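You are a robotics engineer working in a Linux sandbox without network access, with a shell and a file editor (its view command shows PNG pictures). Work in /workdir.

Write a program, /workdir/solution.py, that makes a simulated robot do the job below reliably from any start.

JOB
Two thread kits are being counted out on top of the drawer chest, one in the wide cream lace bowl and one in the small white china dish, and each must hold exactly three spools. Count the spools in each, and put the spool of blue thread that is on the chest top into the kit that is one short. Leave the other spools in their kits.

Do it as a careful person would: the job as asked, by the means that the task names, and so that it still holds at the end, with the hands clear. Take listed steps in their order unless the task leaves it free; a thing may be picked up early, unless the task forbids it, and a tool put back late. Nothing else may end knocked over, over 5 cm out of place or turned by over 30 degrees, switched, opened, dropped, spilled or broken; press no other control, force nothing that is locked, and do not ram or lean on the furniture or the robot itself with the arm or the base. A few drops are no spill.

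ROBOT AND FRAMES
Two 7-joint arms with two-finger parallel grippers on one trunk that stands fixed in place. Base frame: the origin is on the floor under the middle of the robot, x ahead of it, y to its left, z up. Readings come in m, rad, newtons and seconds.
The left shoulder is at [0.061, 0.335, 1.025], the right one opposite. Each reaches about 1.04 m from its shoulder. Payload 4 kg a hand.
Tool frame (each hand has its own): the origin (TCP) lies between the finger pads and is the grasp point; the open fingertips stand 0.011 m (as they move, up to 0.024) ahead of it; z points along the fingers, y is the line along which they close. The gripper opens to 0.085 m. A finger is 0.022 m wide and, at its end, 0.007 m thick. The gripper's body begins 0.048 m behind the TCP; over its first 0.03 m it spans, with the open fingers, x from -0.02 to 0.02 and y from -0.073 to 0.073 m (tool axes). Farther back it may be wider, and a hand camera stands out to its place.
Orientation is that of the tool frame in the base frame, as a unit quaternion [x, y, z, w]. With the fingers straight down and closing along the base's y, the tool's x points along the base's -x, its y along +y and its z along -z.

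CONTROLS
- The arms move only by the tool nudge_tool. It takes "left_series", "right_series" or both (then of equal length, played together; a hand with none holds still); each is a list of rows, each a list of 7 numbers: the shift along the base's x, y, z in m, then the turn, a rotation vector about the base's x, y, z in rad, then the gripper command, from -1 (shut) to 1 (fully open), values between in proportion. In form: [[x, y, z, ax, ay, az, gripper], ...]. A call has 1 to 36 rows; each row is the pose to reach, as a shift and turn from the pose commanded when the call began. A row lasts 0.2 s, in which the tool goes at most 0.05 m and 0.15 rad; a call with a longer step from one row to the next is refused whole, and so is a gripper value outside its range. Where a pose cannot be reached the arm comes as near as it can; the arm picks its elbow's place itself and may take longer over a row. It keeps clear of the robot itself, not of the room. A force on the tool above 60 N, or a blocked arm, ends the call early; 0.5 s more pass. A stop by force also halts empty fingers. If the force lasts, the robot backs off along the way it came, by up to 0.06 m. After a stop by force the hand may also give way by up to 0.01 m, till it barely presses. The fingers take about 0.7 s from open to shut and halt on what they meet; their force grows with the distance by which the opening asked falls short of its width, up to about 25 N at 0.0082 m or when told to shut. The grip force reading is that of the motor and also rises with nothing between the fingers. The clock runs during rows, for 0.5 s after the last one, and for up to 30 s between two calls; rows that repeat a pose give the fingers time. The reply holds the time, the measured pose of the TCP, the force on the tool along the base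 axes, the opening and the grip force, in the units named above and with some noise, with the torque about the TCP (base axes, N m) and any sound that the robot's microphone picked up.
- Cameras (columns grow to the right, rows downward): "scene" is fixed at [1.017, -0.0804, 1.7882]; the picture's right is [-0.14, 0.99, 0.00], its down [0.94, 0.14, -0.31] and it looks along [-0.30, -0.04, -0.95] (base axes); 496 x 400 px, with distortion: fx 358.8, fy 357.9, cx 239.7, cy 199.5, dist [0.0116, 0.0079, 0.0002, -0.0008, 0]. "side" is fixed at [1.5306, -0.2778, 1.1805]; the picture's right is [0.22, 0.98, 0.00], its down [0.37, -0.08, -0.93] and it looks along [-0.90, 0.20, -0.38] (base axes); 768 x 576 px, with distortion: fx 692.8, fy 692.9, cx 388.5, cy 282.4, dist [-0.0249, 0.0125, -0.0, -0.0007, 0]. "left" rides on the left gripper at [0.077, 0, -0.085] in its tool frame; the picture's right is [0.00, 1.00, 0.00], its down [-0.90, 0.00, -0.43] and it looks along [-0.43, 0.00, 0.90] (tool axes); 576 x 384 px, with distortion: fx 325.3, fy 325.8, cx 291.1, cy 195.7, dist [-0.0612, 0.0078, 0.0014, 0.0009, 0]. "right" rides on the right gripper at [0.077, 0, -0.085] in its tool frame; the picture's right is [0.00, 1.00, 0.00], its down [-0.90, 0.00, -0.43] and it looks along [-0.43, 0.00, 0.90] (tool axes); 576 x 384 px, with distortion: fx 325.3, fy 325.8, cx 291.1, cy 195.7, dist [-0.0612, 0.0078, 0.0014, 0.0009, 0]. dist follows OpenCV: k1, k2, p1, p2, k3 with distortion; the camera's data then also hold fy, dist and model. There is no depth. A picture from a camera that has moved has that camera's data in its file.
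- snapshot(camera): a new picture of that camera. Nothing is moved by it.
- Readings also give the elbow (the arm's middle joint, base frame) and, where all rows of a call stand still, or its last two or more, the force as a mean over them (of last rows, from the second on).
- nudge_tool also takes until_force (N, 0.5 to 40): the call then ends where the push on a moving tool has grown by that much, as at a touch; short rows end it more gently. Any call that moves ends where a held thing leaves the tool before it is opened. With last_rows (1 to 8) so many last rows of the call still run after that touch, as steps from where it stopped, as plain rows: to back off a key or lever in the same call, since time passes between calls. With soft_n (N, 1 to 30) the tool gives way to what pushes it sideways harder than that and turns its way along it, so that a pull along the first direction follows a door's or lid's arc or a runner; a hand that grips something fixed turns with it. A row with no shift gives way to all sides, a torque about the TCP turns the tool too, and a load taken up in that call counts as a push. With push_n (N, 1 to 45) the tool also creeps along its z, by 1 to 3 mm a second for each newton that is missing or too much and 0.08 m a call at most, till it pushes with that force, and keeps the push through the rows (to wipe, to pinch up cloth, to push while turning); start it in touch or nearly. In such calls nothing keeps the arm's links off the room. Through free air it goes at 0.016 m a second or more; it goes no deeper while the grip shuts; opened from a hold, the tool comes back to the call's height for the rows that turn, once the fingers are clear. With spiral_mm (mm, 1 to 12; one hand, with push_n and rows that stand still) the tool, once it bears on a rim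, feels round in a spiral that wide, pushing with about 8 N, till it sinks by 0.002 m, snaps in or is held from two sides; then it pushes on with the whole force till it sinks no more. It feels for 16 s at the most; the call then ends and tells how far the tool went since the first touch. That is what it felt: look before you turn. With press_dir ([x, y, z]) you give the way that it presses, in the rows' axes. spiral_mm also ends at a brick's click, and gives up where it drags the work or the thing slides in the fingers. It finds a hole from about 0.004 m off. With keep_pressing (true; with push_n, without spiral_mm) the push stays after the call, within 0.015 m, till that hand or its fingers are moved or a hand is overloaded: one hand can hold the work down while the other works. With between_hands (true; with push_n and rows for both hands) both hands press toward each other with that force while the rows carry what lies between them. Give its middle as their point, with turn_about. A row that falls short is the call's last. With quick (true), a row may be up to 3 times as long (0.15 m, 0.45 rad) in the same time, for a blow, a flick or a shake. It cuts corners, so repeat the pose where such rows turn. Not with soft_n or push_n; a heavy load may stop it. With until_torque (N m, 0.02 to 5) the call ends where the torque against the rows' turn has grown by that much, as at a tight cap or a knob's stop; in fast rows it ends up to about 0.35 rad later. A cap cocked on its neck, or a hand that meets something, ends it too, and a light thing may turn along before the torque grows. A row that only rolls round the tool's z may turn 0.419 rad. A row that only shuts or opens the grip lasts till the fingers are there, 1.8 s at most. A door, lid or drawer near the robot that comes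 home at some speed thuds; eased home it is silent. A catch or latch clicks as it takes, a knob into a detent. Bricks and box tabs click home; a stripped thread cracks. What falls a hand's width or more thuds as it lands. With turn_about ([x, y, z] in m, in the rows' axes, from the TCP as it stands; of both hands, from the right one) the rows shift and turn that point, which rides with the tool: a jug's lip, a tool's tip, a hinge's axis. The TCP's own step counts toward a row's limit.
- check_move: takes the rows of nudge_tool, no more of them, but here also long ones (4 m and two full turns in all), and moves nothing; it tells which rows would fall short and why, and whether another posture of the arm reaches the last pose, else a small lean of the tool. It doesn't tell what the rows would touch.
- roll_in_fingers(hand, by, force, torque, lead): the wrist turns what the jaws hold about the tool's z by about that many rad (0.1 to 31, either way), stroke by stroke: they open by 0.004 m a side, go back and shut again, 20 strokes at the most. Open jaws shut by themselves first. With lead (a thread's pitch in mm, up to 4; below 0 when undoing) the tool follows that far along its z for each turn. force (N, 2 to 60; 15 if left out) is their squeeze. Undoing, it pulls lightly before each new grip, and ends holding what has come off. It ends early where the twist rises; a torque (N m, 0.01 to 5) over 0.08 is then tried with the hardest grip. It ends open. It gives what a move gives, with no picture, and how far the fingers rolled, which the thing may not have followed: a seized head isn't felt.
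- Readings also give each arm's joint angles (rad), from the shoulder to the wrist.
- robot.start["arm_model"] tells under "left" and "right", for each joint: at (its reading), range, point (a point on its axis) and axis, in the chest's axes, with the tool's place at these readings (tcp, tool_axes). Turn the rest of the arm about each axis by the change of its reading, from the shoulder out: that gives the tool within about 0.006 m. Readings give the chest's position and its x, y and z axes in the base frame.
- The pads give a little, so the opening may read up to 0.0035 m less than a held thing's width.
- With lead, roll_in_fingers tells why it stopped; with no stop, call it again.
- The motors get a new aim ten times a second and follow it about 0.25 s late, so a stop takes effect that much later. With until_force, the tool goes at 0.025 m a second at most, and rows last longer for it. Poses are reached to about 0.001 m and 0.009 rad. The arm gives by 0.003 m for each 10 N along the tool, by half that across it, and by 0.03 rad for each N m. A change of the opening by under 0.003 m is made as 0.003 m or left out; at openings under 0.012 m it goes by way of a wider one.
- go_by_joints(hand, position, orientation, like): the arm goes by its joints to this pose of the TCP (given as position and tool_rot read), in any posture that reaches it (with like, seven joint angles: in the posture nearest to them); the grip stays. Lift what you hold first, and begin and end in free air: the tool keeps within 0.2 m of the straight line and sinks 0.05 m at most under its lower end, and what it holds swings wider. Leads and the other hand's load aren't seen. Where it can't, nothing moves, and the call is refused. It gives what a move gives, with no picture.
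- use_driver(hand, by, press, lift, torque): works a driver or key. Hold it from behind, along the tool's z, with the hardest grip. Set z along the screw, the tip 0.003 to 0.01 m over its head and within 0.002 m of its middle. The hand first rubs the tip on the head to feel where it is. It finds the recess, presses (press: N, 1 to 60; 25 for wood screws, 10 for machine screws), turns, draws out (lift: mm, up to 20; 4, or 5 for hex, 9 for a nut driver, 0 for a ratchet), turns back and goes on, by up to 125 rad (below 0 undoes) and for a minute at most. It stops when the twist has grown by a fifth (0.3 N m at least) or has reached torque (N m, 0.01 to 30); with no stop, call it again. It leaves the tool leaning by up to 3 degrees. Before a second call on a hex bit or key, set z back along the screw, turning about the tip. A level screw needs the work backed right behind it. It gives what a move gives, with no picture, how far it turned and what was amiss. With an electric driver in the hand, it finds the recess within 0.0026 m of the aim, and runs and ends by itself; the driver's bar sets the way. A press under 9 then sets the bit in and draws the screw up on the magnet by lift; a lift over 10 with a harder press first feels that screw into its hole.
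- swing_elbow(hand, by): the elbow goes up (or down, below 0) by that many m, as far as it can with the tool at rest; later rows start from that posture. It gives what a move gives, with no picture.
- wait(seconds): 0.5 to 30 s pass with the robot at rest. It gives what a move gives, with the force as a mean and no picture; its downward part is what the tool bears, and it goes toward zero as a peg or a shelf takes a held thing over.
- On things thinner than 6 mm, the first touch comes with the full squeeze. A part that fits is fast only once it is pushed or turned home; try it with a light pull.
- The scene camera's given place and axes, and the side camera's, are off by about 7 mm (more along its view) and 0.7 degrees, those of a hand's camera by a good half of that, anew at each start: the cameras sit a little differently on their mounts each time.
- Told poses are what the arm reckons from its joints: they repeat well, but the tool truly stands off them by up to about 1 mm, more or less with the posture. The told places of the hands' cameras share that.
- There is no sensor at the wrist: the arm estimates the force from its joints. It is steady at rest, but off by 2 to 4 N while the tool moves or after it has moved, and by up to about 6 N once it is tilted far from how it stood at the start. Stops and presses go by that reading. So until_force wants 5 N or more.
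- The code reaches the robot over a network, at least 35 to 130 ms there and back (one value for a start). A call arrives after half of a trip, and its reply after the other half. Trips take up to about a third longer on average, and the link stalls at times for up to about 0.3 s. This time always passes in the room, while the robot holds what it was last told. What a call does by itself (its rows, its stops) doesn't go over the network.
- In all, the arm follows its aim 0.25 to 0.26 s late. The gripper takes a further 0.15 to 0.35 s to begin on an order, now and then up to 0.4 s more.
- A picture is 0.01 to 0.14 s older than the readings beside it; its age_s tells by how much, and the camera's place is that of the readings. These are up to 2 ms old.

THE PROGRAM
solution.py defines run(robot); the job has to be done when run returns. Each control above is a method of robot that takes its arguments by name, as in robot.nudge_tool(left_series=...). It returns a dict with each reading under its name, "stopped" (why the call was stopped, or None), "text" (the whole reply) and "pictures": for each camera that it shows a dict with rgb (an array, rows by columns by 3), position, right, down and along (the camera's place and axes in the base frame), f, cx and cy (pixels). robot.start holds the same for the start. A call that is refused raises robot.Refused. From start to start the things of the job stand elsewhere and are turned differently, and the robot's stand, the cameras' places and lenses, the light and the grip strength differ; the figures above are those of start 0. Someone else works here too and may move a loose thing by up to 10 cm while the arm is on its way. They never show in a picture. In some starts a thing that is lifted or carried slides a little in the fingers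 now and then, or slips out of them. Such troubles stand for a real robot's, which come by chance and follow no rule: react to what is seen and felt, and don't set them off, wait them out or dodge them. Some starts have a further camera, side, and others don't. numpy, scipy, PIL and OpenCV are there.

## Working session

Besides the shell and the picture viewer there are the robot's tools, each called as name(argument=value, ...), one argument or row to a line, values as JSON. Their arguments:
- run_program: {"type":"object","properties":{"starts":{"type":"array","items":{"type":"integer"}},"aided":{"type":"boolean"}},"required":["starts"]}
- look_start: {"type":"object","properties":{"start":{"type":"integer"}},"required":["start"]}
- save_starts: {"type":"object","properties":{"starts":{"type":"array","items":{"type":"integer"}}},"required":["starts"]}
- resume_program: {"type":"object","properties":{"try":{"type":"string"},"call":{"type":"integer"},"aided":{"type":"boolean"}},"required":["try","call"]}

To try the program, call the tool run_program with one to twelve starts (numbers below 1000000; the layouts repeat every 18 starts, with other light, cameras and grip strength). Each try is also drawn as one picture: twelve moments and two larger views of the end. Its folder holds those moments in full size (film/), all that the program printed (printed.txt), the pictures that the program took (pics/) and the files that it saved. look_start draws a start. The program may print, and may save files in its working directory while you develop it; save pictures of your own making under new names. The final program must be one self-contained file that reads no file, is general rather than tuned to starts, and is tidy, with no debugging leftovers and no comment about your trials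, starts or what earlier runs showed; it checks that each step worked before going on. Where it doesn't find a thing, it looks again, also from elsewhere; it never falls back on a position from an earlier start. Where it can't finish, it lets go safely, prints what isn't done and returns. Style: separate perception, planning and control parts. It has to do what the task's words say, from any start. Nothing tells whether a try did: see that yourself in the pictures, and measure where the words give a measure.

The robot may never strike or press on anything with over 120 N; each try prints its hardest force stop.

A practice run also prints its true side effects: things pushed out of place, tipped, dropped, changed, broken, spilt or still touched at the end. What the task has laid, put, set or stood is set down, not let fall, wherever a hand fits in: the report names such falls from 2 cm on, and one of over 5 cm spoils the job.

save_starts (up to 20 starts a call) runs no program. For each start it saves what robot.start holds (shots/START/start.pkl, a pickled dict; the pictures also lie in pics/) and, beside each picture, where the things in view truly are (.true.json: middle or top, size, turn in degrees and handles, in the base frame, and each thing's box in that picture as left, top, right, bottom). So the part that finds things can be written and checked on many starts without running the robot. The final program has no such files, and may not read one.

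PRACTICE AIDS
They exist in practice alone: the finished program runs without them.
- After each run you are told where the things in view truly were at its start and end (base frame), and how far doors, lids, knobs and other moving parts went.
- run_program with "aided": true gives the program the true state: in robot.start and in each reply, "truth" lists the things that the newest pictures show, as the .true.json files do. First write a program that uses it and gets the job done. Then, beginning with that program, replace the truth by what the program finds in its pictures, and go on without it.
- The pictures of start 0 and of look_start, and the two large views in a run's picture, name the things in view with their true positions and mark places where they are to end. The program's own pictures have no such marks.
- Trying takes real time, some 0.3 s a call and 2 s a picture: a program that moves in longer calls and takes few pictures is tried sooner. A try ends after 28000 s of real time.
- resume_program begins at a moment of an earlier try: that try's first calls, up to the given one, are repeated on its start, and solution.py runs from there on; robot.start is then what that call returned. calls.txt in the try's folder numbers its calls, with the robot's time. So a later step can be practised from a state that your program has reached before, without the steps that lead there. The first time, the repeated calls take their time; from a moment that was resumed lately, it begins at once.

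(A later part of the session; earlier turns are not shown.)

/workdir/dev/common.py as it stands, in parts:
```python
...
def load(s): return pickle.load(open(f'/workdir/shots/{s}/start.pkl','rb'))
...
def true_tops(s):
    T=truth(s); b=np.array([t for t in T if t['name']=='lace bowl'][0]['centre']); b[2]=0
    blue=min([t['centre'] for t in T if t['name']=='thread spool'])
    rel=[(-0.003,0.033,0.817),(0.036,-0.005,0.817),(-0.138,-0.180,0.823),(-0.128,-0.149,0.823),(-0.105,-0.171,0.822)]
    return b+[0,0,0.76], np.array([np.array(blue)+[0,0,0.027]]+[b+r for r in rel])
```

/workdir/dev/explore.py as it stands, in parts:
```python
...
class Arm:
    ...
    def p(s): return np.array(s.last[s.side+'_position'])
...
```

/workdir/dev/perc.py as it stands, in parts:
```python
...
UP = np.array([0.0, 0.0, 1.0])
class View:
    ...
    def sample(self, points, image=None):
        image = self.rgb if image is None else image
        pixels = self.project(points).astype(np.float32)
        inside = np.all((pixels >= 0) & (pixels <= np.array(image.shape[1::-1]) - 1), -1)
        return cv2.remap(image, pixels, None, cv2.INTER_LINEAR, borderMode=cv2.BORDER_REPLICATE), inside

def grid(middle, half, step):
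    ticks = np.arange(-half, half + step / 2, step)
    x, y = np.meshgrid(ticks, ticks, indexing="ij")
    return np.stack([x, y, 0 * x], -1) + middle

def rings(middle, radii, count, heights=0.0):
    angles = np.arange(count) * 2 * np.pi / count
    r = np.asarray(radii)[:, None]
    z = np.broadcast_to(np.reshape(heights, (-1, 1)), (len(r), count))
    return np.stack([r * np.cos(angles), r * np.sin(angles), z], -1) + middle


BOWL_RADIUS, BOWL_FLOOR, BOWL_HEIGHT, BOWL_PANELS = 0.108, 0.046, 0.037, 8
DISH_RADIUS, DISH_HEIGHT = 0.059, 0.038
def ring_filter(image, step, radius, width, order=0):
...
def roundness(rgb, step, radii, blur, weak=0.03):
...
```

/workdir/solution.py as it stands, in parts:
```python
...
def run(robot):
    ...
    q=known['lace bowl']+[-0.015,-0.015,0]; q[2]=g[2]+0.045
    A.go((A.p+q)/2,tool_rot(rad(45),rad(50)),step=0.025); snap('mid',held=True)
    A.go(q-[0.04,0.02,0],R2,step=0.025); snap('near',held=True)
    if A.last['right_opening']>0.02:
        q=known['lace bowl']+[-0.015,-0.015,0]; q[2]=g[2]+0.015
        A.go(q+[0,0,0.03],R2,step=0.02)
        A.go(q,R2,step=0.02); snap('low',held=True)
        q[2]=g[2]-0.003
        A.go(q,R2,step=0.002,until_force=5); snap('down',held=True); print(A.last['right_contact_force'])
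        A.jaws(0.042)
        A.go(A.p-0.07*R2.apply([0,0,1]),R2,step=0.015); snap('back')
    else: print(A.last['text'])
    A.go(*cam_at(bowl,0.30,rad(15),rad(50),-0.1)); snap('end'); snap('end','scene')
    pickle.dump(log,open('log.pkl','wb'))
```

```bash
cd /workdir; cat >> dev/perc.py <<'E'

def bowl_profile(radius):
    return np.clip((radius - BOWL_FLOOR) / (BOWL_RADIUS - BOWL_FLOOR), 0, None) * BOWL_HEIGHT

def panel_symmetry(view, colours, foot):
    radii = np.arange(0.05, 0.104, 0.004)
    values, inside = view.sample(rings(foot, radii, BOWL_PANELS * 14, bowl_profile(radii)), colours)
    values = values.reshape(len(radii), BOWL_PANELS, 14, -1)
    weight = (inside.reshape(values.shape[:3]) & (values[..., 3] > 0.5))[..., None].astype(np.float32)
    values = values[..., :3]
    values = weight * (values - (weight * values).sum((1, 2), keepdims=True) / (weight.sum((1, 2), keepdims=True) + 1e-6))
    own = (values ** 2).sum()
    return ((values.sum(1) ** 2).sum() - own) / ((BOWL_PANELS - 1) * own + 1e-9)

def detail(view, distance):
    size = view.focal[0] / distance
    log = np.log(view.rgb + 15)
    planes = np.dstack([log.mean(-1), 3 * (log[..., 0] - log[..., 1]), 3 * (log[..., 1] - log[..., 2])])
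    fine = cv2.GaussianBlur(planes, (0, 0), 0.002 * size) - cv2.GaussianBlur(planes, (0, 0), 0.008 * size)
    scale = np.sqrt(cv2.GaussianBlur((fine ** 2).sum(-1), (0, 0), 0.012 * size))[..., None]
    return np.dstack([fine / (scale + 0.03), np.ones(scale.shape[:2])]).astype(np.float32)

def find_bowl(view, guess, slack):
    colours = detail(view, np.linalg.norm(guess - view.position))
    best = guess
    for half, step in ((slack, 0.004), (0.004, 0.001)):
        feet = grid(best, half, step).reshape(-1, 3)
        scores = [panel_symmetry(view, colours, foot) for foot in feet]
        best = feet[np.argmax(scores)]
    return best, max(scores), np.sort(scores)

def spot_bowl(view, middle, half):
    step = 0.003
    points = grid(middle + 0.02 * UP, half, step)
    colours = detail(view, np.linalg.norm(middle - view.position))
    values, inside = view.sample(points, colours)
    values *= inside[..., None]
    power = sum(np.abs(ring_filter(np.ascontiguousarray(values[..., c]), step, r, 0.006, BOWL_PANELS * m)) ** 2
                for c in range(3) for r in np.arange(0.054, 0.1, 0.008) for m in (1, 2))
    peaks = power == ndimage.maximum_filter(power, 21)
    order = np.argsort(-power[peaks])[:5]
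    return points[peaks][order] - 0.02 * UP, power[peaks][order]

def spot_dish(view, middle, half):
    step = 0.0015
    points = grid(middle + DISH_HEIGHT * UP, half, step)
    rgb, inside = view.sample(points)
    radii = DISH_RADIUS * np.arange(0.92, 1.09, 0.02)
    pixel = np.linalg.norm(middle - view.position) / view.focal[0]
    score = roundness(rgb, step, radii, max(1.0, 0.5 * pixel / step)).max(0) * inside
    peaks = score == ndimage.maximum_filter(score, 31)
    order = np.argsort(-score[peaks])[:4]
    return points[peaks][order] - DISH_HEIGHT * UP, score[peaks][order]
E
cat > dev/t5.py <<'E'
import sys,time; sys.path.insert(0,'dev')
from common import *; from perc import *
np.set_printoptions(precision=2,suppress=True,linewidth=200)
def test(name,v,b,mid,half):
    t0=time.time(); P,pw=spot_bowl(v,mid,half); t1=time.time()
    res=sorted([find_bowl(v,p,0.012)[:2] for p in P],key=lambda r:-r[1]); t2=time.time()
    D,sc=spot_dish(v,mid,half); t3=time.time()
    print(name,'bowl',((P[0]-b)[:2]*1000).round(),pw[:2],((res[0][0]-b)[:2]*1000).round(),round(res[0][1],2),round(res[1][1],2),'dish',((D[0]-b-[-0.1245,-0.166,0])[:2]*1000).round(),sc[:3],(D[1]-b)[:2],f'{t1-t0:.1f} {t2-t1:.1f} {t3-t2:.1f}')
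for s in range(38):
    d=load(s); v=View(d['pictures']['scene']); b,T=true_tops(s)
    test(s,v,b,np.array([0.7,0,0.76]),0.55)
for s in [1,2,3,4,8]:
    b,T=true_tops(s)
    for l in pickle.load(open(f'runs/003_start{s}/log.pkl','rb')):
        if l['cam']=='right' and l['tag'] in('dish','bowl','near','end'):
            v=View(l['pic']); m=v.position+v.axes[2]*(0.76-v.position[2])/v.axes[2][2]
            test((s,l['tag']),v,b,m,0.2)
E
python3 dev/t5.py
```

```text
0 bowl [ 11. -16.] [0.82 0.72] [  9. -15.] 0.73 0.07 dish [ 11. -14.] [0.81 0.49 0.49] [-0.6   0.29] 0.6 0.3 0.8
1 bowl [1. 2.] [0.94 0.36] [2. 2.] 0.78 0.07 dish [1. 1.] [0.73 0.55 0.46] [-0.63  0.08] 0.6 0.2 0.7
2 bowl [ 2. -4.] [0.82 0.33] [ 2. -4.] 0.72 0.08 dish [ 3. -3.] [0.76 0.56 0.51] [-0.64  0.44] 0.6 0.2 0.7
3 bowl [10.  2.] [0.88 0.34] [8. 2.] 0.79 0.11 dish [11.  1.] [0.77 0.51 0.5 ] [-0.54  0.07] 0.6 0.2 0.7
4 bowl [-7.  6.] [0.87 0.33] [-8.  5.] 0.77 0.07 dish [-9.  2.] [0.77 0.48 0.46] [-0.64  0.03] 0.5 0.2 0.7
5 bowl [-8.  5.] [0.84 0.32] [-8.  6.] 0.74 0.12 dish [-8.  4.] [0.73 0.52 0.48] [-0.53  0.05] 0.5 0.2 0.7
6 bowl [10.  8.] [0.87 0.34] [11.  9.] 0.75 0.09 dish [8. 7.] [0.8  0.53 0.5 ] [-0.59  0.06] 0.5 0.2 0.6
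7 bowl [ 13. -10.] [0.81 0.35] [ 13. -11.] 0.73 0.08 dish [ 13. -15.] [0.78 0.48 0.47] [-0.55  0.21] 0.5 0.2 0.6
8 bowl [-7.  5.] [0.84 0.31] [-7.  6.] 0.71 0.11 dish [-6.  6.] [0.81 0.48 0.46] [-0.59  0.02] 0.5 0.2 0.6
9 bowl [ 8. -3.] [0.82 0.36] [ 9. -5.] 0.74 0.08 dish [ 5. -7.] [0.72 0.45 0.44] [-0.42 -0.17] 0.5 0.2 0.6
10 bowl [-4. -3.] [0.83 0.31] [-4. -3.] 0.74 0.07 dish [-7. -7.] [0.73 0.44 0.44] [-0.41  0.52] 0.5 0.2 0.6
11 bowl [10.  2.] [0.82 0.41] [10.  4.] 0.69 0.08 dish [ 8. -0.] [0.78 0.45 0.41] [-0.59 -0.1 ] 0.5 0.2 0.6
12 bowl [13.  2.] [0.84 0.34] [13.  1.] 0.77 0.11 dish [14. -0.] [0.79 0.46 0.46] [-0.58  0.17] 0.5 0.2 0.6
13 bowl [11. 17.] [0.83 0.34] [12. 17.] 0.71 0.08 dish [11. 13.] [0.74 0.53 0.49] [-0.65  0.1 ] 0.5 0.2 0.6
14 bowl [-16.  13.] [0.84 0.36] [-17.  14.] 0.76 0.1 dish [-16.  14.] [0.78 0.51 0.48] [-0.58  0.06] 0.5 0.2 0.6
15 bowl [-17.   2.] [0.86 0.41] [-14.   1.] 0.71 0.11 dish [-10.  -0.] [0.71 0.48 0.45] [-0.53 -0.19] 0.5 0.2 0.6
16 bowl [ 9. -2.] [0.89 0.31] [ 9. -2.] 0.73 0.09 dish [12. -3.] [0.72 0.48 0.45] [-0.41 -0.23] 0.5 0.2 0.6
17 bowl [ 16. -10.] [0.79 0.32] [16. -8.] 0.72 0.11 dish [ 16. -11.] [0.77 0.52 0.52] [-0.58  0.12] 0.5 0.2 0.6
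18 bowl [2. 8.] [0.73 0.35] [ 4. 10.] 0.67 0.1 dish [6. 7.] [0.8  0.5  0.44] [-0.62  0.01] 0.5 0.2 0.6
19 bowl [-2. 14.] [0.87 0.33] [-2. 15.] 0.74 0.1 dish [-1. 13.] [0.79 0.52 0.47] [-0.6   0.03] 0.5 0.2 0.6
20 bowl [ 2. -4.] [0.84 0.41] [ 1. -3.] 0.73 0.11 dish [ 2. -5.] [0.72 0.47 0.47] [-0.55  0.03] 0.5 0.2 0.6
21 bowl [-5.  2.] [0.78 0.32] [-4.  3.] 0.72 0.1 dish [-5.  3.] [0.79 0.47 0.45] [-0.53  0.08] 0.5 0.2 0.6
22 bowl [-10.   0.] [0.81 0.31] [-10.   0.] 0.75 0.07 dish [-9. -2.] [0.79 0.53 0.48] [-0.67  0.14] 0.5 0.2 0.7
23 bowl [ 4. -1.] [0.77 0.32] [5. 0.] 0.76 0.07 dish [ 7. -0.] [0.77 0.46 0.44] [-0.51  0.05] 0.5 0.2 0.7
24 bowl [-11.   8.] [0.82 0.32] [-13.   9.] 0.67 0.08 dish [-11.   7.] [0.72 0.52 0.49] [-0.62  0.18] 0.5 0.2 0.7
25 bowl [-5. -4.] [0.84 0.35] [-4. -2.] 0.76 0.08 dish [-1. -3.] [0.77 0.5  0.48] [-0.58  0.  ] 0.5 0.2 0.6
26 bowl [ 2. 11.] [0.77 0.32] [2. 8.] 0.71 0.07 dish [5. 4.] [0.73 0.49 0.46] [-0.63  0.18] 0.5 0.2 0.6
27 bowl [-7. -3.] [0.8  0.48] [-7. -3.] 0.72 0.08 dish [-6. -5.] [0.81 0.48 0.45] [-0.8   0.52] 0.5 0.2 0.6
28 bowl [-1. -9.] [0.78 0.31] [ -2. -10.] 0.76 0.1 dish [ -1. -10.] [0.81 0.49 0.46] [-0.36 -0.3 ] 0.5 0.2 0.7
29 bowl [-11.  -4.] [0.9  0.38] [-10.  -4.] 0.75 0.07 dish [-8. -6.] [0.73 0.44 0.42] [-0.49 -0.23] 0.5 0.2 0.6
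30 bowl [ 1. -1.] [0.86 0.34] [ 2. -1.] 0.72 0.09 dish [ 5. -0.] [0.77 0.53 0.47] [-0.61  0.05] 0.6 0.2 0.7
31 bowl [-7. -4.] [0.83 0.49] [-8. -6.] 0.76 0.08 dish [-7. -8.] [0.77 0.52 0.43] [-0.59  0.08] 0.5 0.2 0.6
32 bowl [  5. -11.] [0.75 0.31] [  4. -11.] 0.72 0.09 dish [ -6. -12.] [0.69 0.55 0.51] [-0.58  0.03] 0.5 0.2 0.7
33 bowl [-5. -7.] [0.86 0.31] [-5. -7.] 0.74 0.11 dish [-7. -8.] [0.73 0.52 0.49] [-0.52  0.01] 0.5 0.2 0.7
34 bowl [-9. -2.] [0.84 0.52] [-9. -2.] 0.73 0.07 dish [-5. -1.] [0.75 0.5  0.45] [-0.39 -0.26] 0.5 0.2 0.6
35 bowl [-2. -1.] [0.82 0.32] [-1.  0.] 0.75 0.07 dish [-1. -2.] [0.78 0.49 0.49] [-0.57  0.07] 0.5 0.2 0.7
36 bowl [11.  5.] [0.84 0.42] [13.  5.] 0.72 0.09 dish [14.  7.] [0.79 0.5  0.46] [-0.61  0.02] 0.6 0.2 0.7
37 bowl [  7. -10.] [0.87 0.36] [  7. -10.] 0.76 0.08 dish [ 7. -9.] [0.76 0.44 0.44] [-0.46 -0.24] 0.6 0.2 0.7
(1, 'dish') bowl [ -14. -255.] [0.36 0.35] [37. 16.] 0.05 0.03 dish [ 2. -8.] [0.73 0.34 0.34] [-0.25 -0.04] 0.1 0.3 0.1
(1, 'bowl') bowl [-5. -8.] [0.7  0.42] [-0. -7.] 0.56 0.06 dish [ 23. 281.] [0.33 0.33 0.32] [0.01 0.07] 0.1 0.3 0.1
(1, 'near') bowl [209. -15.] [0.35 0.34] [ 1. -6.] 0.23 0.02 dish [140. 239.] [0.34 0.32 0.3 ] [0.03 0.03] 0.1 0.3 0.1
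(1, 'end') bowl [-5. -8.] [0.69 0.5 ] [-1. -7.] 0.56 0.05 dish [ 24. 120.] [0.38 0.32 0.32] [-0.08  0.13] 0.1 0.2 0.1
(2, 'dish') bowl [ -21. -246.] [0.34 0.33] [-8. -4.] 0.29 0.04 dish [-9. -1.] [0.71 0.34 0.33] [-0.24 -0.  ] 0.1 0.2 0.1
(2, 'bowl') bowl [-9. -0.] [0.64 0.63] [-5.  1.] 0.56 0.04 dish [ 42. 133.] [0.34 0.34 0.32] [0.03 0.04] 0.1 0.2 0.1
(2, 'near') bowl [-4. -2.] [0.38 0.36] [-4. -2.] 0.26 0.03 dish [329.  94.] [0.41 0.33 0.33] [0.01 0.08] 0.1 0.3 0.1
(2, 'end') bowl [ 176. -205.] [0.65 0.6 ] [-7.  2.] 0.54 0.03 dish [  8. 138.] [0.36 0.34 0.33] [ 0.13 -0.15] 0.1 0.3 0.1
(3, 'dish') bowl [ -12. -247.] [0.36 0.34] [-41.  41.] 0.04 0.03 dish [-1.  0.] [0.77 0.35 0.33] [ 0.03 -0.25] 0.1 0.3 0.1
(3, 'bowl') bowl [-7.  1.] [0.66 0.64] [-3.  2.] 0.58 0.06 dish [137. 250.] [0.35 0.33 0.33] [0.03 0.04] 0.1 0.3 0.1
(3, 'near') bowl [-4. -0.] [0.4  0.34] [-3.  1.] 0.24 0.02 dish [196. 145.] [0.32 0.32 0.32] [ 0.14 -0.15] 0.1 0.3 0.1
(3, 'end') bowl [-7.  1.] [0.62 0.6 ] [-3.  1.] 0.56 0.07 dish [  8. 139.] [0.38 0.34 0.33] [ 0.08 -0.02] 0.1 0.3 0.1
(4, 'dish') bowl [  -9. -246.] [0.35 0.32] [-38.  40.] 0.04 0.03 dish [3. 1.] [0.79 0.34 0.32] [ 0.03 -0.25] 0.1 0.3 0.1
(4, 'bowl') bowl [-4.  4.] [0.62 0.52] [0. 4.] 0.57 0.06 dish [163. 209.] [0.33 0.33 0.32] [0.04 0.15] 0.1 0.3 0.1
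(4, 'near') bowl [-1.  2.] [0.4  0.34] [1. 3.] 0.25 0.02 dish [201. 150.] [0.34 0.32 0.31] [0.03 0.04] 0.1 0.3 0.1
(4, 'end') bowl [-4.  2.] [0.65 0.49] [0. 3.] 0.56 0.05 dish [ 11. 140.] [0.4  0.33 0.33] [0.   0.06] 0.1 0.3 0.1
(8, 'dish') bowl [ -14. -252.] [0.36 0.32] [  -4. -255.] 0.03 0.02 dish [-5. -4.] [0.71 0.35 0.34] [-0.26 -0.01] 0.1 0.3 0.1
(8, 'bowl') bowl [-8. -3.] [0.65 0.41] [-4. -3.] 0.58 0.11 dish [134. 242.] [0.34 0.33 0.32] [0.03 0.03] 0.1 0.3 0.1
(8, 'near') bowl [-5. -6.] [0.37 0.35] [-4. -5.] 0.25 0.02 dish [194. 142.] [0.33 0.32 0.32] [0.01 0.08] 0.1 0.3 0.1
(8, 'end') bowl [-11.  -6.] [0.64 0.45] [-5. -4.] 0.57 0.06 dish [  7. 130.] [0.37 0.34 0.32] [0.01 0.08] 0.1 0.3 0.1
```

```bash
cd /workdir; cat > dev/part1.py <<'E'
"""Count two thread kits and put the loose spool of blue thread into the one that is short.

Lengths are in metres and angles in radians, in the base frame unless said otherwise.
A hand pose is the vector [x, y, z, heading, tilt]: the fingers close horizontally, across
the heading, and lean from straight down toward the heading by the tilt. The hand camera
is on the heading's side, so a positive tilt has it on top and a negative one underneath.
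"""
from dataclasses import dataclass, field

import cv2
import numpy as np
from scipy import ndimage, optimize
from scipy.spatial import cKDTree
from scipy.spatial.transform import Rotation

UP = np.array([0.0, 0.0, 1.0])
FULL_KIT = 3

# ------------------------------------------------------------------ the things and the hand

NOMINAL_TOP = 0.76          # height at which the search begins; the chest top is then measured
SPOOL_RADIUS = 0.015
SPOOL_FACE_RADIUS = 0.0147  # the flat part of a spool's white end
SPOOL_LENGTH = 0.054
THREAD_LENGTH = 0.045
BOWL_PANELS = 8

FULL_OPENING = 0.085
FINGER_HALF_WIDTH = 0.011
FINGER_THICKNESS = 0.007
OPEN_FINGERTIP = 0.011
FINGER_LINK = 0.057
WRIST_TO_TCP = 0.31
CAMERA_IN_TOOL = np.array([0.077, 0.0, -0.085])
CAMERA_PITCH = np.arctan2(0.43, 0.90)


@dataclass(frozen=True)
class Vessel:
    """A round vessel with a flat floor and a sloping wall."""
    name: str
    radius: float
    height: float
    floor_radius: float
    floor_height: float

    def height_at(self, radius):
        return np.interp(radius, [self.floor_radius, self.radius], [self.floor_height, self.height])


BOWL = Vessel("lace bowl", 0.108, 0.037, 0.046, 0.002)
DISH = Vessel("china dish", 0.059, 0.038, 0.040, 0.008)


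@dataclass
class Spool:
    centre: np.ndarray
    lying_along: float = None   # heading of its axis if it lies on its side
    blue: bool = False

    @property
    def upright(self):
        return self.lying_along is None


@dataclass
class Kit:
    vessel: Vessel
    foot: np.ndarray            # middle of the vessel's underside
    spools: list = field(default_factory=list)

    def contains(self, point):
        return level_distance(point, self.foot) < self.vessel.radius - SPOOL_RADIUS / 2


def level_distance(a, b):
    return float(np.hypot(a[0] - b[0], a[1] - b[1]))


def bearing(origin, target):
    return float(np.arctan2(target[1] - origin[1], target[0] - origin[0]))


def direction(heading):
    heading = np.asarray(heading, float)
    return np.stack([np.cos(heading), np.sin(heading), 0 * heading], -1)


def wrap(angle):
    return (angle + np.pi) % (2 * np.pi) - np.pi


def grid(middle, half, step):
    """A level square of points, [i, j, xyz]."""
    ticks = np.arange(-round(half / step), round(half / step) + 1) * step
    x, y = np.meshgrid(ticks, ticks, indexing="ij")
    return np.stack([x, y, 0 * x], -1) + middle


def rings(middle, radii, count, heights=0.0):
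    """Level circles of points about a vertical axis, [circle, point, xyz]."""
    radii, heights = np.broadcast_arrays(np.atleast_1d(radii), np.atleast_1d(heights))
    spokes = direction(np.arange(count) * 2 * np.pi / count)
    return middle + radii[:, None, None] * spokes + heights[:, None, None] * UP


# ------------------------------------------------------------------------------- perception

class View:
    """A picture together with the camera that took it."""

    def __init__(self, picture, mount_error=(0.0, 0.0, 0.0)):
        self.rgb = np.asarray(picture["rgb"], np.float32)
        self.axes = np.array([picture["right"], picture["down"], picture["along"]], float)
        self.position = np.array(picture["position"], float) + np.asarray(mount_error) @ self.axes
        self.focal = np.array([picture["f"], picture.get("fy", picture["f"])], float)
        self.principal = np.array([picture["cx"], picture["cy"]], float)
        self.distortion = np.array(picture.get("dist", np.zeros(5)), float)

    def project(self, points):
        local = (points - self.position) @ self.axes.T
        x, y = (np.clip(local[..., k] / np.maximum(local[..., 2], 1e-3), -1.5, 1.5) for k in (0, 1))
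        k1, k2, p1, p2, k3 = self.distortion
        r2 = x * x + y * y
        gain = 1 + r2 * (k1 + r2 * (k2 + r2 * k3))
        bent = np.stack([x * gain + 2 * p1 * x * y + p2 * (r2 + 2 * x * x),
                         y * gain + 2 * p2 * x * y + p1 * (r2 + 2 * y * y)], -1)
        return bent * self.focal + self.principal

    def sample(self, points, image=None):
        """The image's values at a 2-D array of points, and which of the points are in view."""
        image = self.rgb if image is None else image
        pixels = self.project(points).astype(np.float32)
        in_view = np.all((pixels >= 0) & (pixels <= np.array(image.shape[1::-1]) - 1), -1)
        return cv2.remap(image, pixels, None, cv2.INTER_LINEAR, borderMode=cv2.BORDER_REPLICATE), in_view

    def distance(self, point):
        return float(np.linalg.norm(point - self.position))

    def pixel_size(self, point):
        return self.distance(point) / self.focal[0]

    def at_height(self, point, height):
        """Where the line of sight through a point has this height."""
        sight = point - self.position
        return self.position + sight * (height - self.position[2]) / sight[2]


def ring_filter(image, step, radius, width, order=0):
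    """Mean over a ring about each pixel, or that ring's angular harmonic of some order."""
    size = int(np.ceil((radius + width) / step)) + 1
    x, y = np.mgrid[-size:size + 1, -size:size + 1] * step
    weight = np.clip((width / 2 - np.abs(np.hypot(x, y) - radius)) / step + 0.5, 0, 1)
    kernel = weight / weight.sum() * np.exp(1j * order * np.arctan2(y, x))
    image = np.ascontiguousarray(image, np.float32)
    real = cv2.filter2D(image, -1, kernel.real.astype(np.float32))
    return real + 1j * cv2.filter2D(image, -1, kernel.imag.astype(np.float32)) if order else real


def roundness(rgb, step, radii, blur):
    """How fully the edges run round a circle (0 to 1), as [radius, i, j] of its centre."""
    along_x, along_y = np.gradient(np.log(cv2.GaussianBlur(rgb, (0, 0), blur) + 15), axis=(0, 1))
    slope = (along_x + 1j * along_y) * blur
    edges = (slope ** 2).mean(-1) / ((np.abs(slope) ** 2).mean(-1) + 0.03 ** 2)
    return np.stack([ring_filter(edges.real, step, radius, step, 2).real
                     + ring_filter(edges.imag, step, radius, step, 2).imag for radius in radii])


def peaks(points, score, spacing, least):
    """The points at which a score peaks, best first."""
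    found = (score == ndimage.maximum_filter(score, spacing)) & (score > least)
    return list(points[found][np.argsort(-score[found])])


def spot_spool_ends(view, middle, half, least):
    """Even white discs with a dark bore, near the level of `middle`."""
    step = 0.0015
    points = grid(middle, half, step)
    rgb, in_view = view.sample(points)
    pale = rgb.min(-1)
    face = ring_filter(pale, step, 0.0095, 0.005)
    unevenness = np.sqrt(np.maximum(ring_filter(pale ** 2, step, 0.0095, 0.005) - face ** 2, 0))
    bore = ring_filter(rgb.max(-1), step, 0.0015, 0.003)
    whole = ring_filter(in_view, step, 0.0095, 0.005) > 0.99
    return peaks(points, whole * (face - bore) / (unevenness + 0.05 * face + 1), 11, least)


def measure_spool_end(view, guess, slack=0.003):
    """Fit the rim of a level spool end; its size gives its distance. Returns (centre, quality)."""
    step = 0.0004
    pixel = max(view.pixel_size(guess), step)
    radii = SPOOL_FACE_RADIUS * np.arange(0.80, 1.21, 0.02)
    points = grid(guess, radii[-1] + slack + 0.003, step)
    score = roundness(view.sample(points)[0], step, radii, max(1.0, 0.7 * pixel / step))
    score *= np.linalg.norm(points - guess, axis=-1) <= slack
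    k, i, j = np.unravel_index(np.argmax(score), score.shape)

    count = 72
    tried = radii[k] + np.linspace(-2.5, 2.5, 26) * pixel
    colours, _ = view.sample(rings(points[i, j], tried, count))
    change = np.linalg.norm(ndimage.gaussian_filter1d(colours, 1.5, axis=0, order=1, mode="nearest"), axis=-1)
    strongest = change.max(0) + 1e-6
    weight = np.maximum(change - 0.6 * strongest, 0) + 1e-9
    rim = tried @ weight / weight.sum(0)
    trust = np.minimum(strongest / np.median(strongest), 1)
    spokes = rings(np.zeros(3), 1.0, count)[0, :, :2]
    dx, dy, radius = optimize.least_squares(lambda p: trust * (spokes @ p[:2] + p[2] - rim),
                                            [0, 0, radii[k]], loss="cauchy", f_scale=0.3 * pixel).x
    sight = points[i, j] + [dx, dy, 0] - view.position
    return view.position + sight * SPOOL_FACE_RADIUS / radius, float(score[k, i, j])


def blueness(view):
    """Per pixel, from 0 (not blue) to 1 (blue thread)."""
    rgb = cv2.GaussianBlur(view.rgb, (0, 0), 0.8)
    return np.clip((rgb[..., 2] / (rgb[..., :2].max(-1) + 4) - 1.15) / 0.2, 0, 1)


def has_blue_thread(view, centre):
    """Whether the side of an upright spool that faces the camera is blue."""
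    sides = direction(bearing(centre, view.position) + np.linspace(-0.6, 0.6, 7)) * SPOOL_RADIUS
    heights = np.linspace(-0.35, 0.25, 7)[:, None, None] * THREAD_LENGTH * UP
    values, in_view = view.sample(centre + sides + heights, blueness(view))
    return bool((values * in_view).mean() > 0.35)


def spot_blue_patches(view, middle, half):
    """Middles of the blue patches that are about as large as a spool's side."""
    step = 0.002
    points = grid(middle, half, step)
    values, in_view = view.sample(points, blueness(view))
    labels, count = ndimage.label((values > 0.5) & in_view)
    side = THREAD_LENGTH * 2 * SPOOL_RADIUS
    patches = [points[labels == k] for k in range(1, count + 1)]
    return [patch.mean(0) for patch in patches if 0.2 < len(patch) * step ** 2 / side < 2.0]


def measure_lying_spool(view, guess):
    """Fit a spool on its side to a blue patch. Returns (spool, quality)."""
    blue = blueness(view)
    sight = (view.position - guess) / view.distance(guess)

    def match(centres, heading):
        axis = direction(heading)
        across = np.cross(axis, sight)
        across /= np.linalg.norm(across)
        facing = np.cross(across, axis)

        def mean_blue(lengthwise, crosswise):
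            bulge = np.sqrt(np.maximum(1 - crosswise ** 2, 0))
            section = SPOOL_RADIUS * (crosswise[:, None] * across + bulge[:, None] * facing)
            offsets = (lengthwise[:, None, None] * THREAD_LENGTH / 2 * axis + section).reshape(-1, 3)
            return view.sample(centres[:, None] + offsets, blue)[0].mean(-1)

        span = np.linspace(-0.9, 0.9, 7)
        beside = mean_blue(span, np.array([-1.3, -1.1, 1.1, 1.3]))
        beyond = mean_blue(np.array([-1.2, -1.08, 1.08, 1.2]), span)
        return mean_blue(span, span) - beside - beyond

    best = (-np.inf, guess, 0.0)
    for half, step, turns in ((0.012, 0.002, np.arange(0, 180, 10)), (0.003, 0.0005, np.arange(-10, 11, 2))):
        centres = grid(best[1], half, step).reshape(-1, 3)
        headings = best[2] + np.radians(turns)
        scores = np.array([match(centres, heading) for heading in headings])
        k, i = np.unravel_index(np.argmax(scores), scores.shape)
        best = (float(scores[k, i]), centres[i], float(headings[k]))
    return Spool(best[1], best[2], blue=True), best[0]


def fine_pattern(view, place):
    """Brightness and colour detail of the size of the bowl's embroidery, with even contrast."""
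    size = 1 / view.pixel_size(place)
    log = np.log(view.rgb + 15)
    planes = np.dstack([log.mean(-1), 3 * (log[..., 0] - log[..., 1]), 3 * (log[..., 1] - log[..., 2])])
    fine = cv2.GaussianBlur(planes, (0, 0), 0.002 * size) - cv2.GaussianBlur(planes, (0, 0), 0.008 * size)
    contrast = np.sqrt(cv2.GaussianBlur((fine ** 2).sum(-1), (0, 0), 0.012 * size))
    return fine / (contrast[..., None] + 0.03)


def panel_likeness(view, pattern, foot):
    """How alike the panels of a lace bowl standing at `foot` would look (0 to 1)."""
    radii = np.arange(BOWL.floor_radius + 0.004, BOWL.radius - 0.004, 0.004)
    values, in_view = view.sample(rings(foot, radii, BOWL_PANELS * 14, BOWL.height_at(radii)), pattern)
    if in_view.mean() < 0.5:
        return 0.0
    weight = in_view[..., None]
    ring_mean = (weight * values).sum(1, keepdims=True) / (weight.sum(1, keepdims=True) + 1e-6)
    panels = (weight * (values - ring_mean)).reshape(len(radii), BOWL_PANELS, -1)
    own = (panels ** 2).sum()
    return float(((panels.sum(1) ** 2).sum() - own) / ((BOWL_PANELS - 1) * own + 1e-9))


def find_bowl(view, middle, half):
    """The foot of the lace bowl, known by its ring of like panels, or None."""
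    step = 0.003
    pattern = fine_pattern(view, middle)
    feet = grid(middle, half + BOWL.radius, step)
    values, in_view = view.sample(feet + BOWL.height / 2 * UP, pattern)
    power = sum(np.abs(ring_filter(values[..., plane] * in_view, step, radius, 0.006, order)) ** 2
                for plane in range(3) for order in (BOWL_PANELS, 2 * BOWL_PANELS)
                for radius in np.arange(BOWL.floor_radius + 0.008, BOWL.radius - 0.008, 0.008))
    power *= np.abs(feet - middle).max(-1) <= half

    def likeness(foot):
        return panel_likeness(view, pattern, foot)

    def best_near(guess, reach, spacing):
        return max(grid(guess, reach, spacing).reshape(-1, 3), key=likeness)

    rough = max((best_near(guess, 0.012, 0.004) for guess in [middle] + peaks(feet, power, 21, 0)[:5]), key=likeness)
    foot = best_near(rough, 0.004, 0.001)
    return foot if likeness(foot) > 0.17 else None


def find_dish(view, middle, half):
    """The foot of the china dish, known by its round rim, or None."""
    step = 0.0015
    radii = DISH.radius * np.arange(0.92, 1.09, 0.02)
    feet = grid(middle, half + radii[-1], step)
    rgb, in_view = view.sample(feet + DISH.height * UP)
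    score = roundness(rgb, step, radii, max(1.0, 0.5 * view.pixel_size(middle) / step)).max(0)
    found = peaks(feet, score * in_view * (np.abs(feet - middle).max(-1) <= half), 31, 0.52)
    return found[0] if found else None


FINDERS = {BOWL: find_bowl, DISH: find_dish}


def measure_mount_error(pictures, tcp, tool):
    """How far a hand camera sits from its told place, in its own axes.

    All pictures show the open fingers, which stay dark while what lies behind them
    changes. `tcp` and `tool` give the hand's pose in the first picture.
    """
    view = View(pictures[0])
    brightest = np.max([np.max(picture["rgb"], -1) for picture in pictures], 0).astype(np.float32)
    w, y, tip = FINGER_HALF_WIDTH, FULL_OPENING / 2 + 0.0008, OPEN_FINGERTIP
    edges = [([-w, y, tip - 0.029], [-w, y, tip - 0.004], [-1, 0, 0]),
             ([0.003 - w, y, tip], [w - 0.003, y, tip], [0, 0, 1]),
             ([w, y + 0.001, tip], [w, y + FINGER_THICKNESS - 0.001, tip], [0, 0, 1])]
    outline = np.concatenate([np.linspace(first, last, 8) for first, last, _ in edges])
    outline = tcp + tool.apply(np.concatenate([outline, outline * [1, -1, 1]]))
    outward = tool.apply(np.tile(np.repeat([normal for _, _, normal in edges], 8, axis=0), (2, 1)))
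    error = np.zeros(3)
    for step, gap in ((0.0012, 0.002), (0.0002, 0.001)):
        errors = error + np.mgrid[-10:11, -10:11, -10:11].reshape(3, -1).T * step
        points = outline - (errors @ view.axes)[:, None]
        outside, inside = (view.sample(points + side * gap * outward, brightest)[0] for side in (1, -1))
        contrast = ((outside - inside) / (np.maximum(outside, inside) + 5)).mean(-1)
        error = errors[np.argmax(contrast)]
    return error if contrast.max() > 0.2 else np.zeros(3)


class ChestTop:
    """What has been seen of the chest top: its height, the kits and the spools."""

    def __init__(self):
        self.kits = {}
        self.height = NOMINAL_TOP
        self._heights = []

    def level(self, point, above=0.0):
        return np.array([point[0], point[1], self.height + above])

    def kit_at(self, point):
        return next((kit for kit in self.kits.values() if kit.contains(point)), None)

    def seat(self, point):
        """How far above the chest top something rests at this point."""
        kit = self.kit_at(point)
        return float(kit.vessel.height_at(level_distance(point, kit.foot))) if kit else 0.0

    def _note_height(self, height, distance):
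        self._heights.append((height, distance ** -2))
        heights, weights = np.array(sorted(self._heights)).T
        self.height = float(np.interp(weights.sum() / 2, np.cumsum(weights) - weights / 2, heights))

    def note_kits(self, view, middle, half):
        """Note the kits not yet known that a wide view shows."""
        for vessel, finder in FINDERS.items():
            foot = None if vessel in self.kits else finder(view, self.level(middle), half)
            if foot is not None:
                ends = spot_spool_ends(view, foot + SPOOL_LENGTH * UP, vessel.radius + SPOOL_RADIUS, 3.5)
                kit = Kit(vessel, foot)
                kit.spools = [Spool(end - SPOOL_LENGTH / 2 * UP) for end in ends if kit.contains(end)]
                if kit.spools:
                    self.kits[vessel] = kit

    def read_kit(self, view, kit):
        """The kit as a close view shows it now, or None."""
        foot = FINDERS[kit.vessel](view, self.level(kit.foot), 0.12)
        if foot is None:
            return None
        seen = Kit(kit.vessel, foot)
        seen.spools = [spool for spool in self.upright_spools(view, foot, kit.vessel.radius, seen)
                       if seen.contains(spool.centre)]
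        return seen

    def upright_spools(self, view, middle, half, kit=None):
        """The upright spools that a close view shows round `middle`."""
        spools = []
        for spot in spot_spool_ends(view, self.level(middle, SPOOL_LENGTH + 0.003), half + SPOOL_RADIUS, 5.0):
            seat = kit.vessel.floor_height if kit and kit.contains(spot) else self.seat(spot)
            end, quality = measure_spool_end(view, spot)
            if quality > 0.3:
                self._note_height(end[2] - SPOOL_LENGTH - seat, view.distance(end))
            else:
                end = spot
            centre = view.at_height(end, self.height + seat + SPOOL_LENGTH) - SPOOL_LENGTH / 2 * UP
            spools.append(Spool(centre, blue=has_blue_thread(view, centre)))
        return spools

    def blue_spool(self, view, middle, half):
        """The blue spool nearest to `middle` that a close view shows, upright or lying, or None."""
        found = [spool for spool in self.upright_spools(view, middle, half) if spool.blue]
        if not found:
            for patch in spot_blue_patches(view, self.level(middle, SPOOL_RADIUS), half + SPOOL_LENGTH):
                guess = view.at_height(patch, self.height + self.seat(patch) + SPOOL_RADIUS)
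                spool, quality = measure_lying_spool(view, guess)
                if quality > 0.55:
                    found.append(spool)
        return min(found, key=lambda spool: level_distance(spool.centre, middle), default=None)

    def loose_spool_hints(self, view, middle, half):
        """Places in a wide view that may hold a loose spool, the nearest to `middle` first."""
        ends = spot_spool_ends(view, self.level(middle, SPOOL_LENGTH), half, 3.5)
        hints = [end for end in ends if not self.kit_at(end)]
        hints += [patch for patch in spot_blue_patches(view, self.level(middle, SPOOL_RADIUS), half)
                  if all(level_distance(patch, hint) > 0.04 for hint in hints)]
        return hints
E
cat > dev/t6.py <<'E'
import sys,time; sys.path.insert(0,'dev')
from common import *; from part1 import *
np.set_printoptions(precision=1,suppress=True,linewidth=200)
E=[]
for s in range(38):
    d=load(s); b,T=true_tops(s)
    top=ChestTop(); v=View(d['pictures']['scene']); top.note_kits(v,np.array([0.7,0,0]),0.5)
    mid=np.mean([k.foot for k in top.kits.values()],0)
    H=top.loose_spool_hints(v,mid,0.5)
    for h in('left','right'):
        R=Rotation.from_quat(d[h+'_tool_rot']); e=measure_mount_error([d['pictures'][h]],np.array(d[h+'_position']),R)
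        E.append(R.inv().apply(e@View(d['pictures'][h]).axes))
    print(s,[len(k.spools) for k in top.kits.values()],[((h-T[0])[:2]*100).round().astype(int).tolist() for h in H],E[-1]*1000)
E=np.array(E)*1000; ok=np.abs(E).max(1)>0; print(ok.mean(),np.median(E[ok],0),E[ok].std(0))
E
python3 dev/t6.py
```

```text
0 [2, 3] [[57, -51], [1, -1]] [-0.3  4.6  0.5]
1 [2, 3] [[0, 0], [-14, 5]] [ 0.3 -6.  -0.1]
2 [2, 3] [[0, 0]] [ 4.7  1.2 -2.9]
3 [2, 3] [[19, 41], [1, 0]] [0.6 1.8 3.8]
4 [2, 3] [[-1, 0]] [-0.6  0.4 -0.5]
5 [2, 3] [[-1, 1], [51, 13], [59, 8], [58, 14], [57, 10]] [2.9 3.6 1.8]
6 [2, 3] [[1, 1], [63, -55]] [-2.  -1.4  1. ]
7 [2, 3] [[1, -1], [49, 10], [52, 6], [52, 12], [59, 7]] [2.1 2.  1.7]
8 [2, 3] [[-6, -2], [0, 1]] [ 1.5 -2.4  3.4]
9 [2, 3] [[0, 0]] [ 4.7 -1.2  0. ]
10 [2, 3] [[-1, 0]] [0.2 5.  1. ]
11 [2, 3] [[0, 0], [51, 10]] [-1.8 -0.8 -6. ]
12 [2, 3] [[1, 0]] [-0.4 -3.2 -4.8]
13 [2, 3] [[1, 1], [-14, 7]] [ 2.7  1.4 -2. ]
14 [2, 3] [[59, -54], [-2, 1]] [ 6.2  5.6 -1.5]
15 [2, 3] [[-1, 0], [63, -56], [49, 8], [52, 4], [60, 4]] [1.6 1.8 1.2]
16 [2, 3] [[1, 0]] [-2.4  0.2 -2. ]
17 [2, 3] [[1, -1]] [-2.  -1.4 -0.5]
18 [2, 3] [[0, 1]] [ 5.6 -1.8  1.3]
19 [2, 3] [[0, 1]] [ 1.4 -1.4 -8.9]
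20 [2, 3] [[55, -55], [0, 0]] [ 5.  -1.2 -4. ]
21 [1, 1] [] [ 5.9  1.8 -4.5]
22 [2, 3] [[-1, 0], [-15, 10]] [-0.4  2.4 -2.9]
23 [2, 3] [[-19, -21], [-19, -32], [1, 0]] [-0.7  1.4 -0.8]
24 [2, 3] [[-1, 1], [-10, -5]] [-6.6  3.8  4.6]
25 [2, 3] [[0, -1], [-9, -1], [47, 15], [47, 12]] [-1.3  4.2  0.3]
26 [2, 3] [[0, 0]] [4.6 3.2 1.1]
27 [2, 2] [[-1, -1], [50, 8]] [ 3.4 -1.4 -2.1]
28 [2, 3] [[0, -1]] [0.8 0.8 1.1]
29 [2, 3] [[-1, 0]] [ 6.1 -0.2  2. ]
30 [2, 3] [[1, 0]] [ 3.9  3.  -2.6]
31 [2, 3] [[13, 41], [-1, -1]] [ 2.8  0.4 -6. ]
32 [2, 3] [[62, -57], [0, -1], [-9, 0]] [-2.   2.6  1.5]
33 [2, 3] [[-1, -1], [51, 12], [57, 14], [60, 9]] [ 2.9  2.4 -0.1]
34 [2, 3] [[0, -1]] [ 0.3 -0.2 -6.3]
35 [2, 3] [[0, 0]] [5.7 0.  2.9]
36 [2, 3] [[57, -49], [1, 1]] [ 5.9 -0.2 -2.7]
37 [2, 3] [[1, -1]] [ 3.5  1.2 -0.3]
1.0 [ 2.3  0.7 -0.5] [3.2 2.4 3.5]
```

```bash
cd /workdir; python3 - <<'E'
s=open('dev/part1.py').read()
s=s.replace('''        self.rgb = np.asarray(picture["rgb"], np.float32)
''','''        self.rgb = white_balanced(picture["rgb"])
''')
s=s.replace('''class View:
''','''def white_balanced(rgb):
    """The picture with the colour cast of its palest parts taken out."""
    rgb = np.asarray(rgb, np.float32)
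    pixels = rgb[::3, ::3].reshape(-1, 3)
    pale = pixels.min(-1)
    white = np.median(pixels[pale >= np.percentile(pale, 80)], axis=0) + 1
    return rgb * (white.mean() / white).astype(np.float32)


class View:
''')
s=s.replace('''    bore = ring_filter(rgb.max(-1), step, 0.0015, 0.003)''','''    bore = ring_filter(rgb.mean(-1), step, 0.0015, 0.003)''')
s=s.replace('''        """Places in a wide view that may hold a loose spool, the nearest to `middle` first."""
        ends = spot_spool_ends(view, self.level(middle, SPOOL_LENGTH), half, 3.5)
        hints = [end for end in ends if not self.kit_at(end)]
        hints += [patch for patch in spot_blue_patches(view, self.level(middle, SPOOL_RADIUS), half)
                  if all(level_distance(patch, hint) > 0.04 for hint in hints)]
        return hints
''','''        """Places in a wide view that may hold the blue spool: loose spool ends, then blue patches."""
        def near_first(points):
            return sorted((p for p in points if level_distance(p, middle) < half),
                          key=lambda p: level_distance(p, middle))

        ends = spot_spool_ends(view, self.level(middle, SPOOL_LENGTH), half, 3.5)
        patches = spot_blue_patches(view, self.level(middle, SPOOL_RADIUS), half)
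        return near_first(end for end in ends if not self.kit_at(end)) + near_first(patches)
''')
open('dev/part1.py','w').write(s)
E
cat > dev/part2.py <<'E'


# --------------------------------------------------------------------------------- planning

WRIST_REACH = (0.30, 0.718)             # comfortable distances from shoulder to wrist
HEADING_RANGE = np.radians(125)         # either way from the line shoulder - hand
UPRIGHT_TILTS = np.radians([50, 55, 60, 45])
APPROACH = 0.08                         # length of the straight way in and out, along the fingers
RELEASE_GAP = 0.006                     # between each finger and a spool that is let go
AMPLE = 0.014                           # clearance beyond which more is no better
CARRY_CLEARANCE = 0.009
WIDE_LOOK, CLOSE_LOOK = 0.44, 0.27      # distances of the hand camera from what it looks at


class Mishap(Exception):
    """A step went wrong; look again and go on from what is seen."""


class GiveUp(Exception):
    """The job cannot be finished."""


def hand_pose(position, heading, tilt):
    return np.array([*position, heading, tilt], float)


def tool_axes(pose):
    """Rotation matrices, with the tool's x, y and z as columns, of one pose or many."""
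    pose = np.asarray(pose)
    ahead, tilt = direction(pose[..., 3]), pose[..., 4:5]
    x = ahead * np.cos(tilt) + UP * np.sin(tilt)
    z = ahead * np.sin(tilt) - UP * np.cos(tilt)
    return np.stack([x, np.cross(z, x), z], -1)


def shifted(pose, offset):
    return hand_pose(pose[:3] + offset, *pose[3:])


def backed_off(pose, distance=APPROACH):
    return shifted(pose, -distance * tool_axes(pose)[:, 2])


def hand_spheres(opening):
    """The hand as spheres [x, y, z, radius] in the tool frame."""
    def link_length_along(width):
        return np.sqrt(FINGER_LINK ** 2 - (width / 2 - 0.005) ** 2)

    tip = OPEN_FINGERTIP + link_length_along(opening) - link_length_along(FULL_OPENING)
    pad, inner = FINGER_THICKNESS / 2, opening / 2
    corner = FINGER_HALF_WIDTH - pad
    finger = [[x, inner + pad, tip - pad - back, pad + 0.001] for x in (-corner, 0, corner) for back in (0, 0.008)]
    finger += [[x, inner + 0.006, tip - back, 0.008] for x in (-0.004, 0.004) for back in (0.018, 0.030)]
    finger += [[0, inner + 0.014, tip - 0.046, 0.016], [0, 0.028 + 0.6 * inner, -0.060, 0.022], [0, 0.02, -0.066, 0.024]]
    body = [[0, 0, z, 0.046] for z in (-0.11, -0.15, -0.19, -0.23)]
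    cameras = [[CAMERA_IN_TOOL[0], y, CAMERA_IN_TOOL[2] - 0.012, 0.028] for y in (-0.008, 0.008)]
    cameras += [[0.062, y, -0.155, 0.024] for y in (-0.025, 0.025)]
    return np.vstack([finger, np.multiply(finger, [1, -1, 1, 1]), body, cameras])


@dataclass
class Hold:
    """How a spool sits in the fingers, in the tool frame."""
    centre: np.ndarray
    axis: np.ndarray            # toward the end that is to be on top

    @property
    def by_its_ends(self):
        return abs(self.axis[1]) > 0.5

    @property
    def width(self):
        return SPOOL_LENGTH if self.by_its_ends else 2 * SPOOL_RADIUS

    @property
    def standing_tilt(self):
        """The hand's tilt at which the spool is upright."""
        return float(np.arctan2(self.axis[0], -self.axis[2]))

    def hand_for(self, centre, heading, tilt):
        """The hand pose that brings the spool's centre to a point."""
        pose = hand_pose(centre, heading, tilt)
        return shifted(pose, -tool_axes(pose) @ self.centre)

    def spool_centre(self, pose):
        return pose[:3] + tool_axes(pose) @ self.centre

    def spheres(self):
        """The rims of the held spool as small spheres."""
        across = np.cross(self.axis, [1, 0, 0] if self.by_its_ends else [0, 1, 0])
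        angles = np.arange(12)[:, None] * np.pi / 6
        rim = (SPOOL_RADIUS - 0.002) * (np.cos(angles) * across + np.sin(angles) * np.cross(self.axis, across))
        points = np.vstack([self.centre + rim + end * (SPOOL_LENGTH / 2 - 0.002) * self.axis for end in (-1, 0, 1)])
        return np.c_[points, np.full(len(points), 0.002)]


def side_hold(standing_tilt, depth):
    """Across the thread, a little above the spool's middle, `depth` ahead of the TCP."""
    axis = np.array([np.sin(standing_tilt), 0, -np.cos(standing_tilt)])
    return Hold(np.array([0, 0, depth]) - 0.007 * axis, axis)


def upright_hold(tilt):
    return side_hold(tilt, 0.012)


@dataclass
class Grasp:
    pose: np.ndarray
    hold: Hold
    opening: float


def choose_short_kit(kits):
    """The kit that lacks one spool, if the other is complete."""
    short = [kit for kit in kits if len(kit.spools) == FULL_KIT - 1]
    full = [kit for kit in kits if len(kit.spools) == FULL_KIT]
    return short[0] if len(short) == 1 and len(full) == len(kits) - 1 else None


class Planner:
    """Chooses hand poses that are in reach and clear of what is known of the chest top."""

    def __init__(self, shoulder, top):
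        self.shoulder = shoulder
        self.top = top

    def _obstacles(self, vessels=True):
        points = [np.zeros((1, 3))]
        for kit in self.top.kits.values():
            if vessels:
                radii = np.append(np.arange(0, kit.vessel.radius, 0.004), kit.vessel.radius)
                points.append(rings(self.top.level(kit.foot), radii, 150, kit.vessel.height_at(radii)))
            for spool in kit.spools:
                heights = np.linspace(-0.5, 0.5, 19) * SPOOL_LENGTH
                points.append(rings(spool.centre, SPOOL_RADIUS, 32, heights))
                points.append(rings(spool.centre, np.arange(0, SPOOL_RADIUS, 0.004), 16, SPOOL_LENGTH / 2))
        return cKDTree(np.vstack([part.reshape(-1, 3) for part in points]))

    def _clearance(self, poses, spheres, obstacles):
        """For each pose, the least gaps from the spheres to the obstacles and to the chest top."""
        poses = np.atleast_2d(poses)
        centres = poses[:, None, :3] + spheres[:, :3] @ tool_axes(poses).transpose(0, 2, 1)
        gaps = obstacles.query(centres, distance_upper_bound=0.07)[0] - spheres[:, 3]
        return np.minimum(gaps.min(1), AMPLE), (centres[..., 2] - spheres[:, 3]).min(1) - self.top.height

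    def _wrist_distance(self, poses):
        poses = np.atleast_2d(poses)
        return np.linalg.norm(poses[:, :3] - WRIST_TO_TCP * tool_axes(poses)[..., 2] - self.shoulder, axis=-1)

    def in_reach(self, poses):
        poses = np.atleast_2d(poses)
        distance = self._wrist_distance(poses)
        outward = np.arctan2(poses[:, 1] - self.shoulder[1], poses[:, 0] - self.shoulder[0])
        return bool(np.all((distance > WRIST_REACH[0]) & (distance < WRIST_REACH[1])
                           & (np.abs(poses[:, 3] - outward) < HEADING_RANGE)))

    def _headings(self, target, spread, step=10):
        """Headings at a target, from the line of the shoulder outward; the arm's own side first."""
        inward = -np.sign(self.shoulder[1])
        turns = sorted(np.arange(-spread, spread + 1, step), key=lambda turn: abs(turn - 1))
        return bearing(self.shoulder, target) + inward * np.radians(turns)

    def standby(self):
        return hand_pose([self.shoulder[0] + 0.48, self.shoulder[1], self.top.height + 0.30], 0.0, np.radians(25))

    def look(self, target, distance):
        """A pose from which the hand camera sees a place above the fingers."""
        target = self.top.level(target, SPOOL_LENGTH / 2)
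        sight = CAMERA_PITCH - 0.1
        to_target = CAMERA_IN_TOOL + distance * np.array([-np.sin(sight), 0, np.cos(sight)])
        for tilt in np.radians([45, 35, 55, 25, 65]):
            for heading in self._headings(target, 80):
                pose = hand_pose(target, heading, tilt)
                pose = shifted(pose, -tool_axes(pose) @ to_target)
                if self.in_reach(pose):
                    return pose
        return None

    def _way_clearance(self, pose, opening, obstacles):
        """The least gaps of the open hand on its straight way to or from a pose."""
        way = np.linspace(pose, backed_off(pose), 5)
        return [float(gaps.min()) for gaps in self._clearance(way, hand_spheres(opening), obstacles)]

    def _best_grasp(self, candidates):
        """Of (pose, hold) pairs in order of liking, the first with the most room."""
        obstacles = self._obstacles()
        best, best_room = None, 0.002
        for pose, hold in candidates:
            if self.in_reach([pose, backed_off(pose)]):
                for opening in (hold.width + 0.03, hold.width + 0.014):
                    room, above_top = self._way_clearance(pose, opening, obstacles)
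                    if above_top > 0.001 and room > best_room + 0.001:
                        best, best_room = Grasp(pose, hold, opening), room
        return best

    def upright_grasp(self, spool, tilt, liked_heading):
        hold = upright_hold(tilt)
        headings = sorted(self._headings(spool.centre, 100), key=lambda heading: abs(heading - liked_heading))
        return self._best_grasp((hold.hand_for(spool.centre, heading, tilt), hold) for heading in headings)

    def lying_grasp(self, spool):
        """Across the thread, so that the spool can be stood up; else by its ends, to be laid better."""
        outward = bearing(self.shoulder, spool.centre)

        def headings(line):
            return sorted(outward + wrap(line - outward + np.array([0, np.pi])), key=lambda h: abs(h - outward))

        across = [(side_hold(tilt - np.sign(tilt) * np.pi / 2, 0.019), heading, tilt)
                  for tilt in np.radians([45, 55, -30, -25]) for heading in headings(spool.lying_along)]
        by_ends = [(Hold(np.array([0, 0, 0.016]), np.array([0, 1.0, 0])), heading, tilt)
                   for tilt in np.radians([30, 45, 55]) for heading in headings(spool.lying_along + np.pi / 2)]
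        for ways in (across, by_ends):
            grasp = self._best_grasp((hold.hand_for(spool.centre, heading, tilt), hold) for hold, heading, tilt in ways)
            if grasp:
                return grasp
        return None

    def place_in(self, kit, holds):
        """The hand pose that stands a spool on a kit's floor with the most room, or None."""
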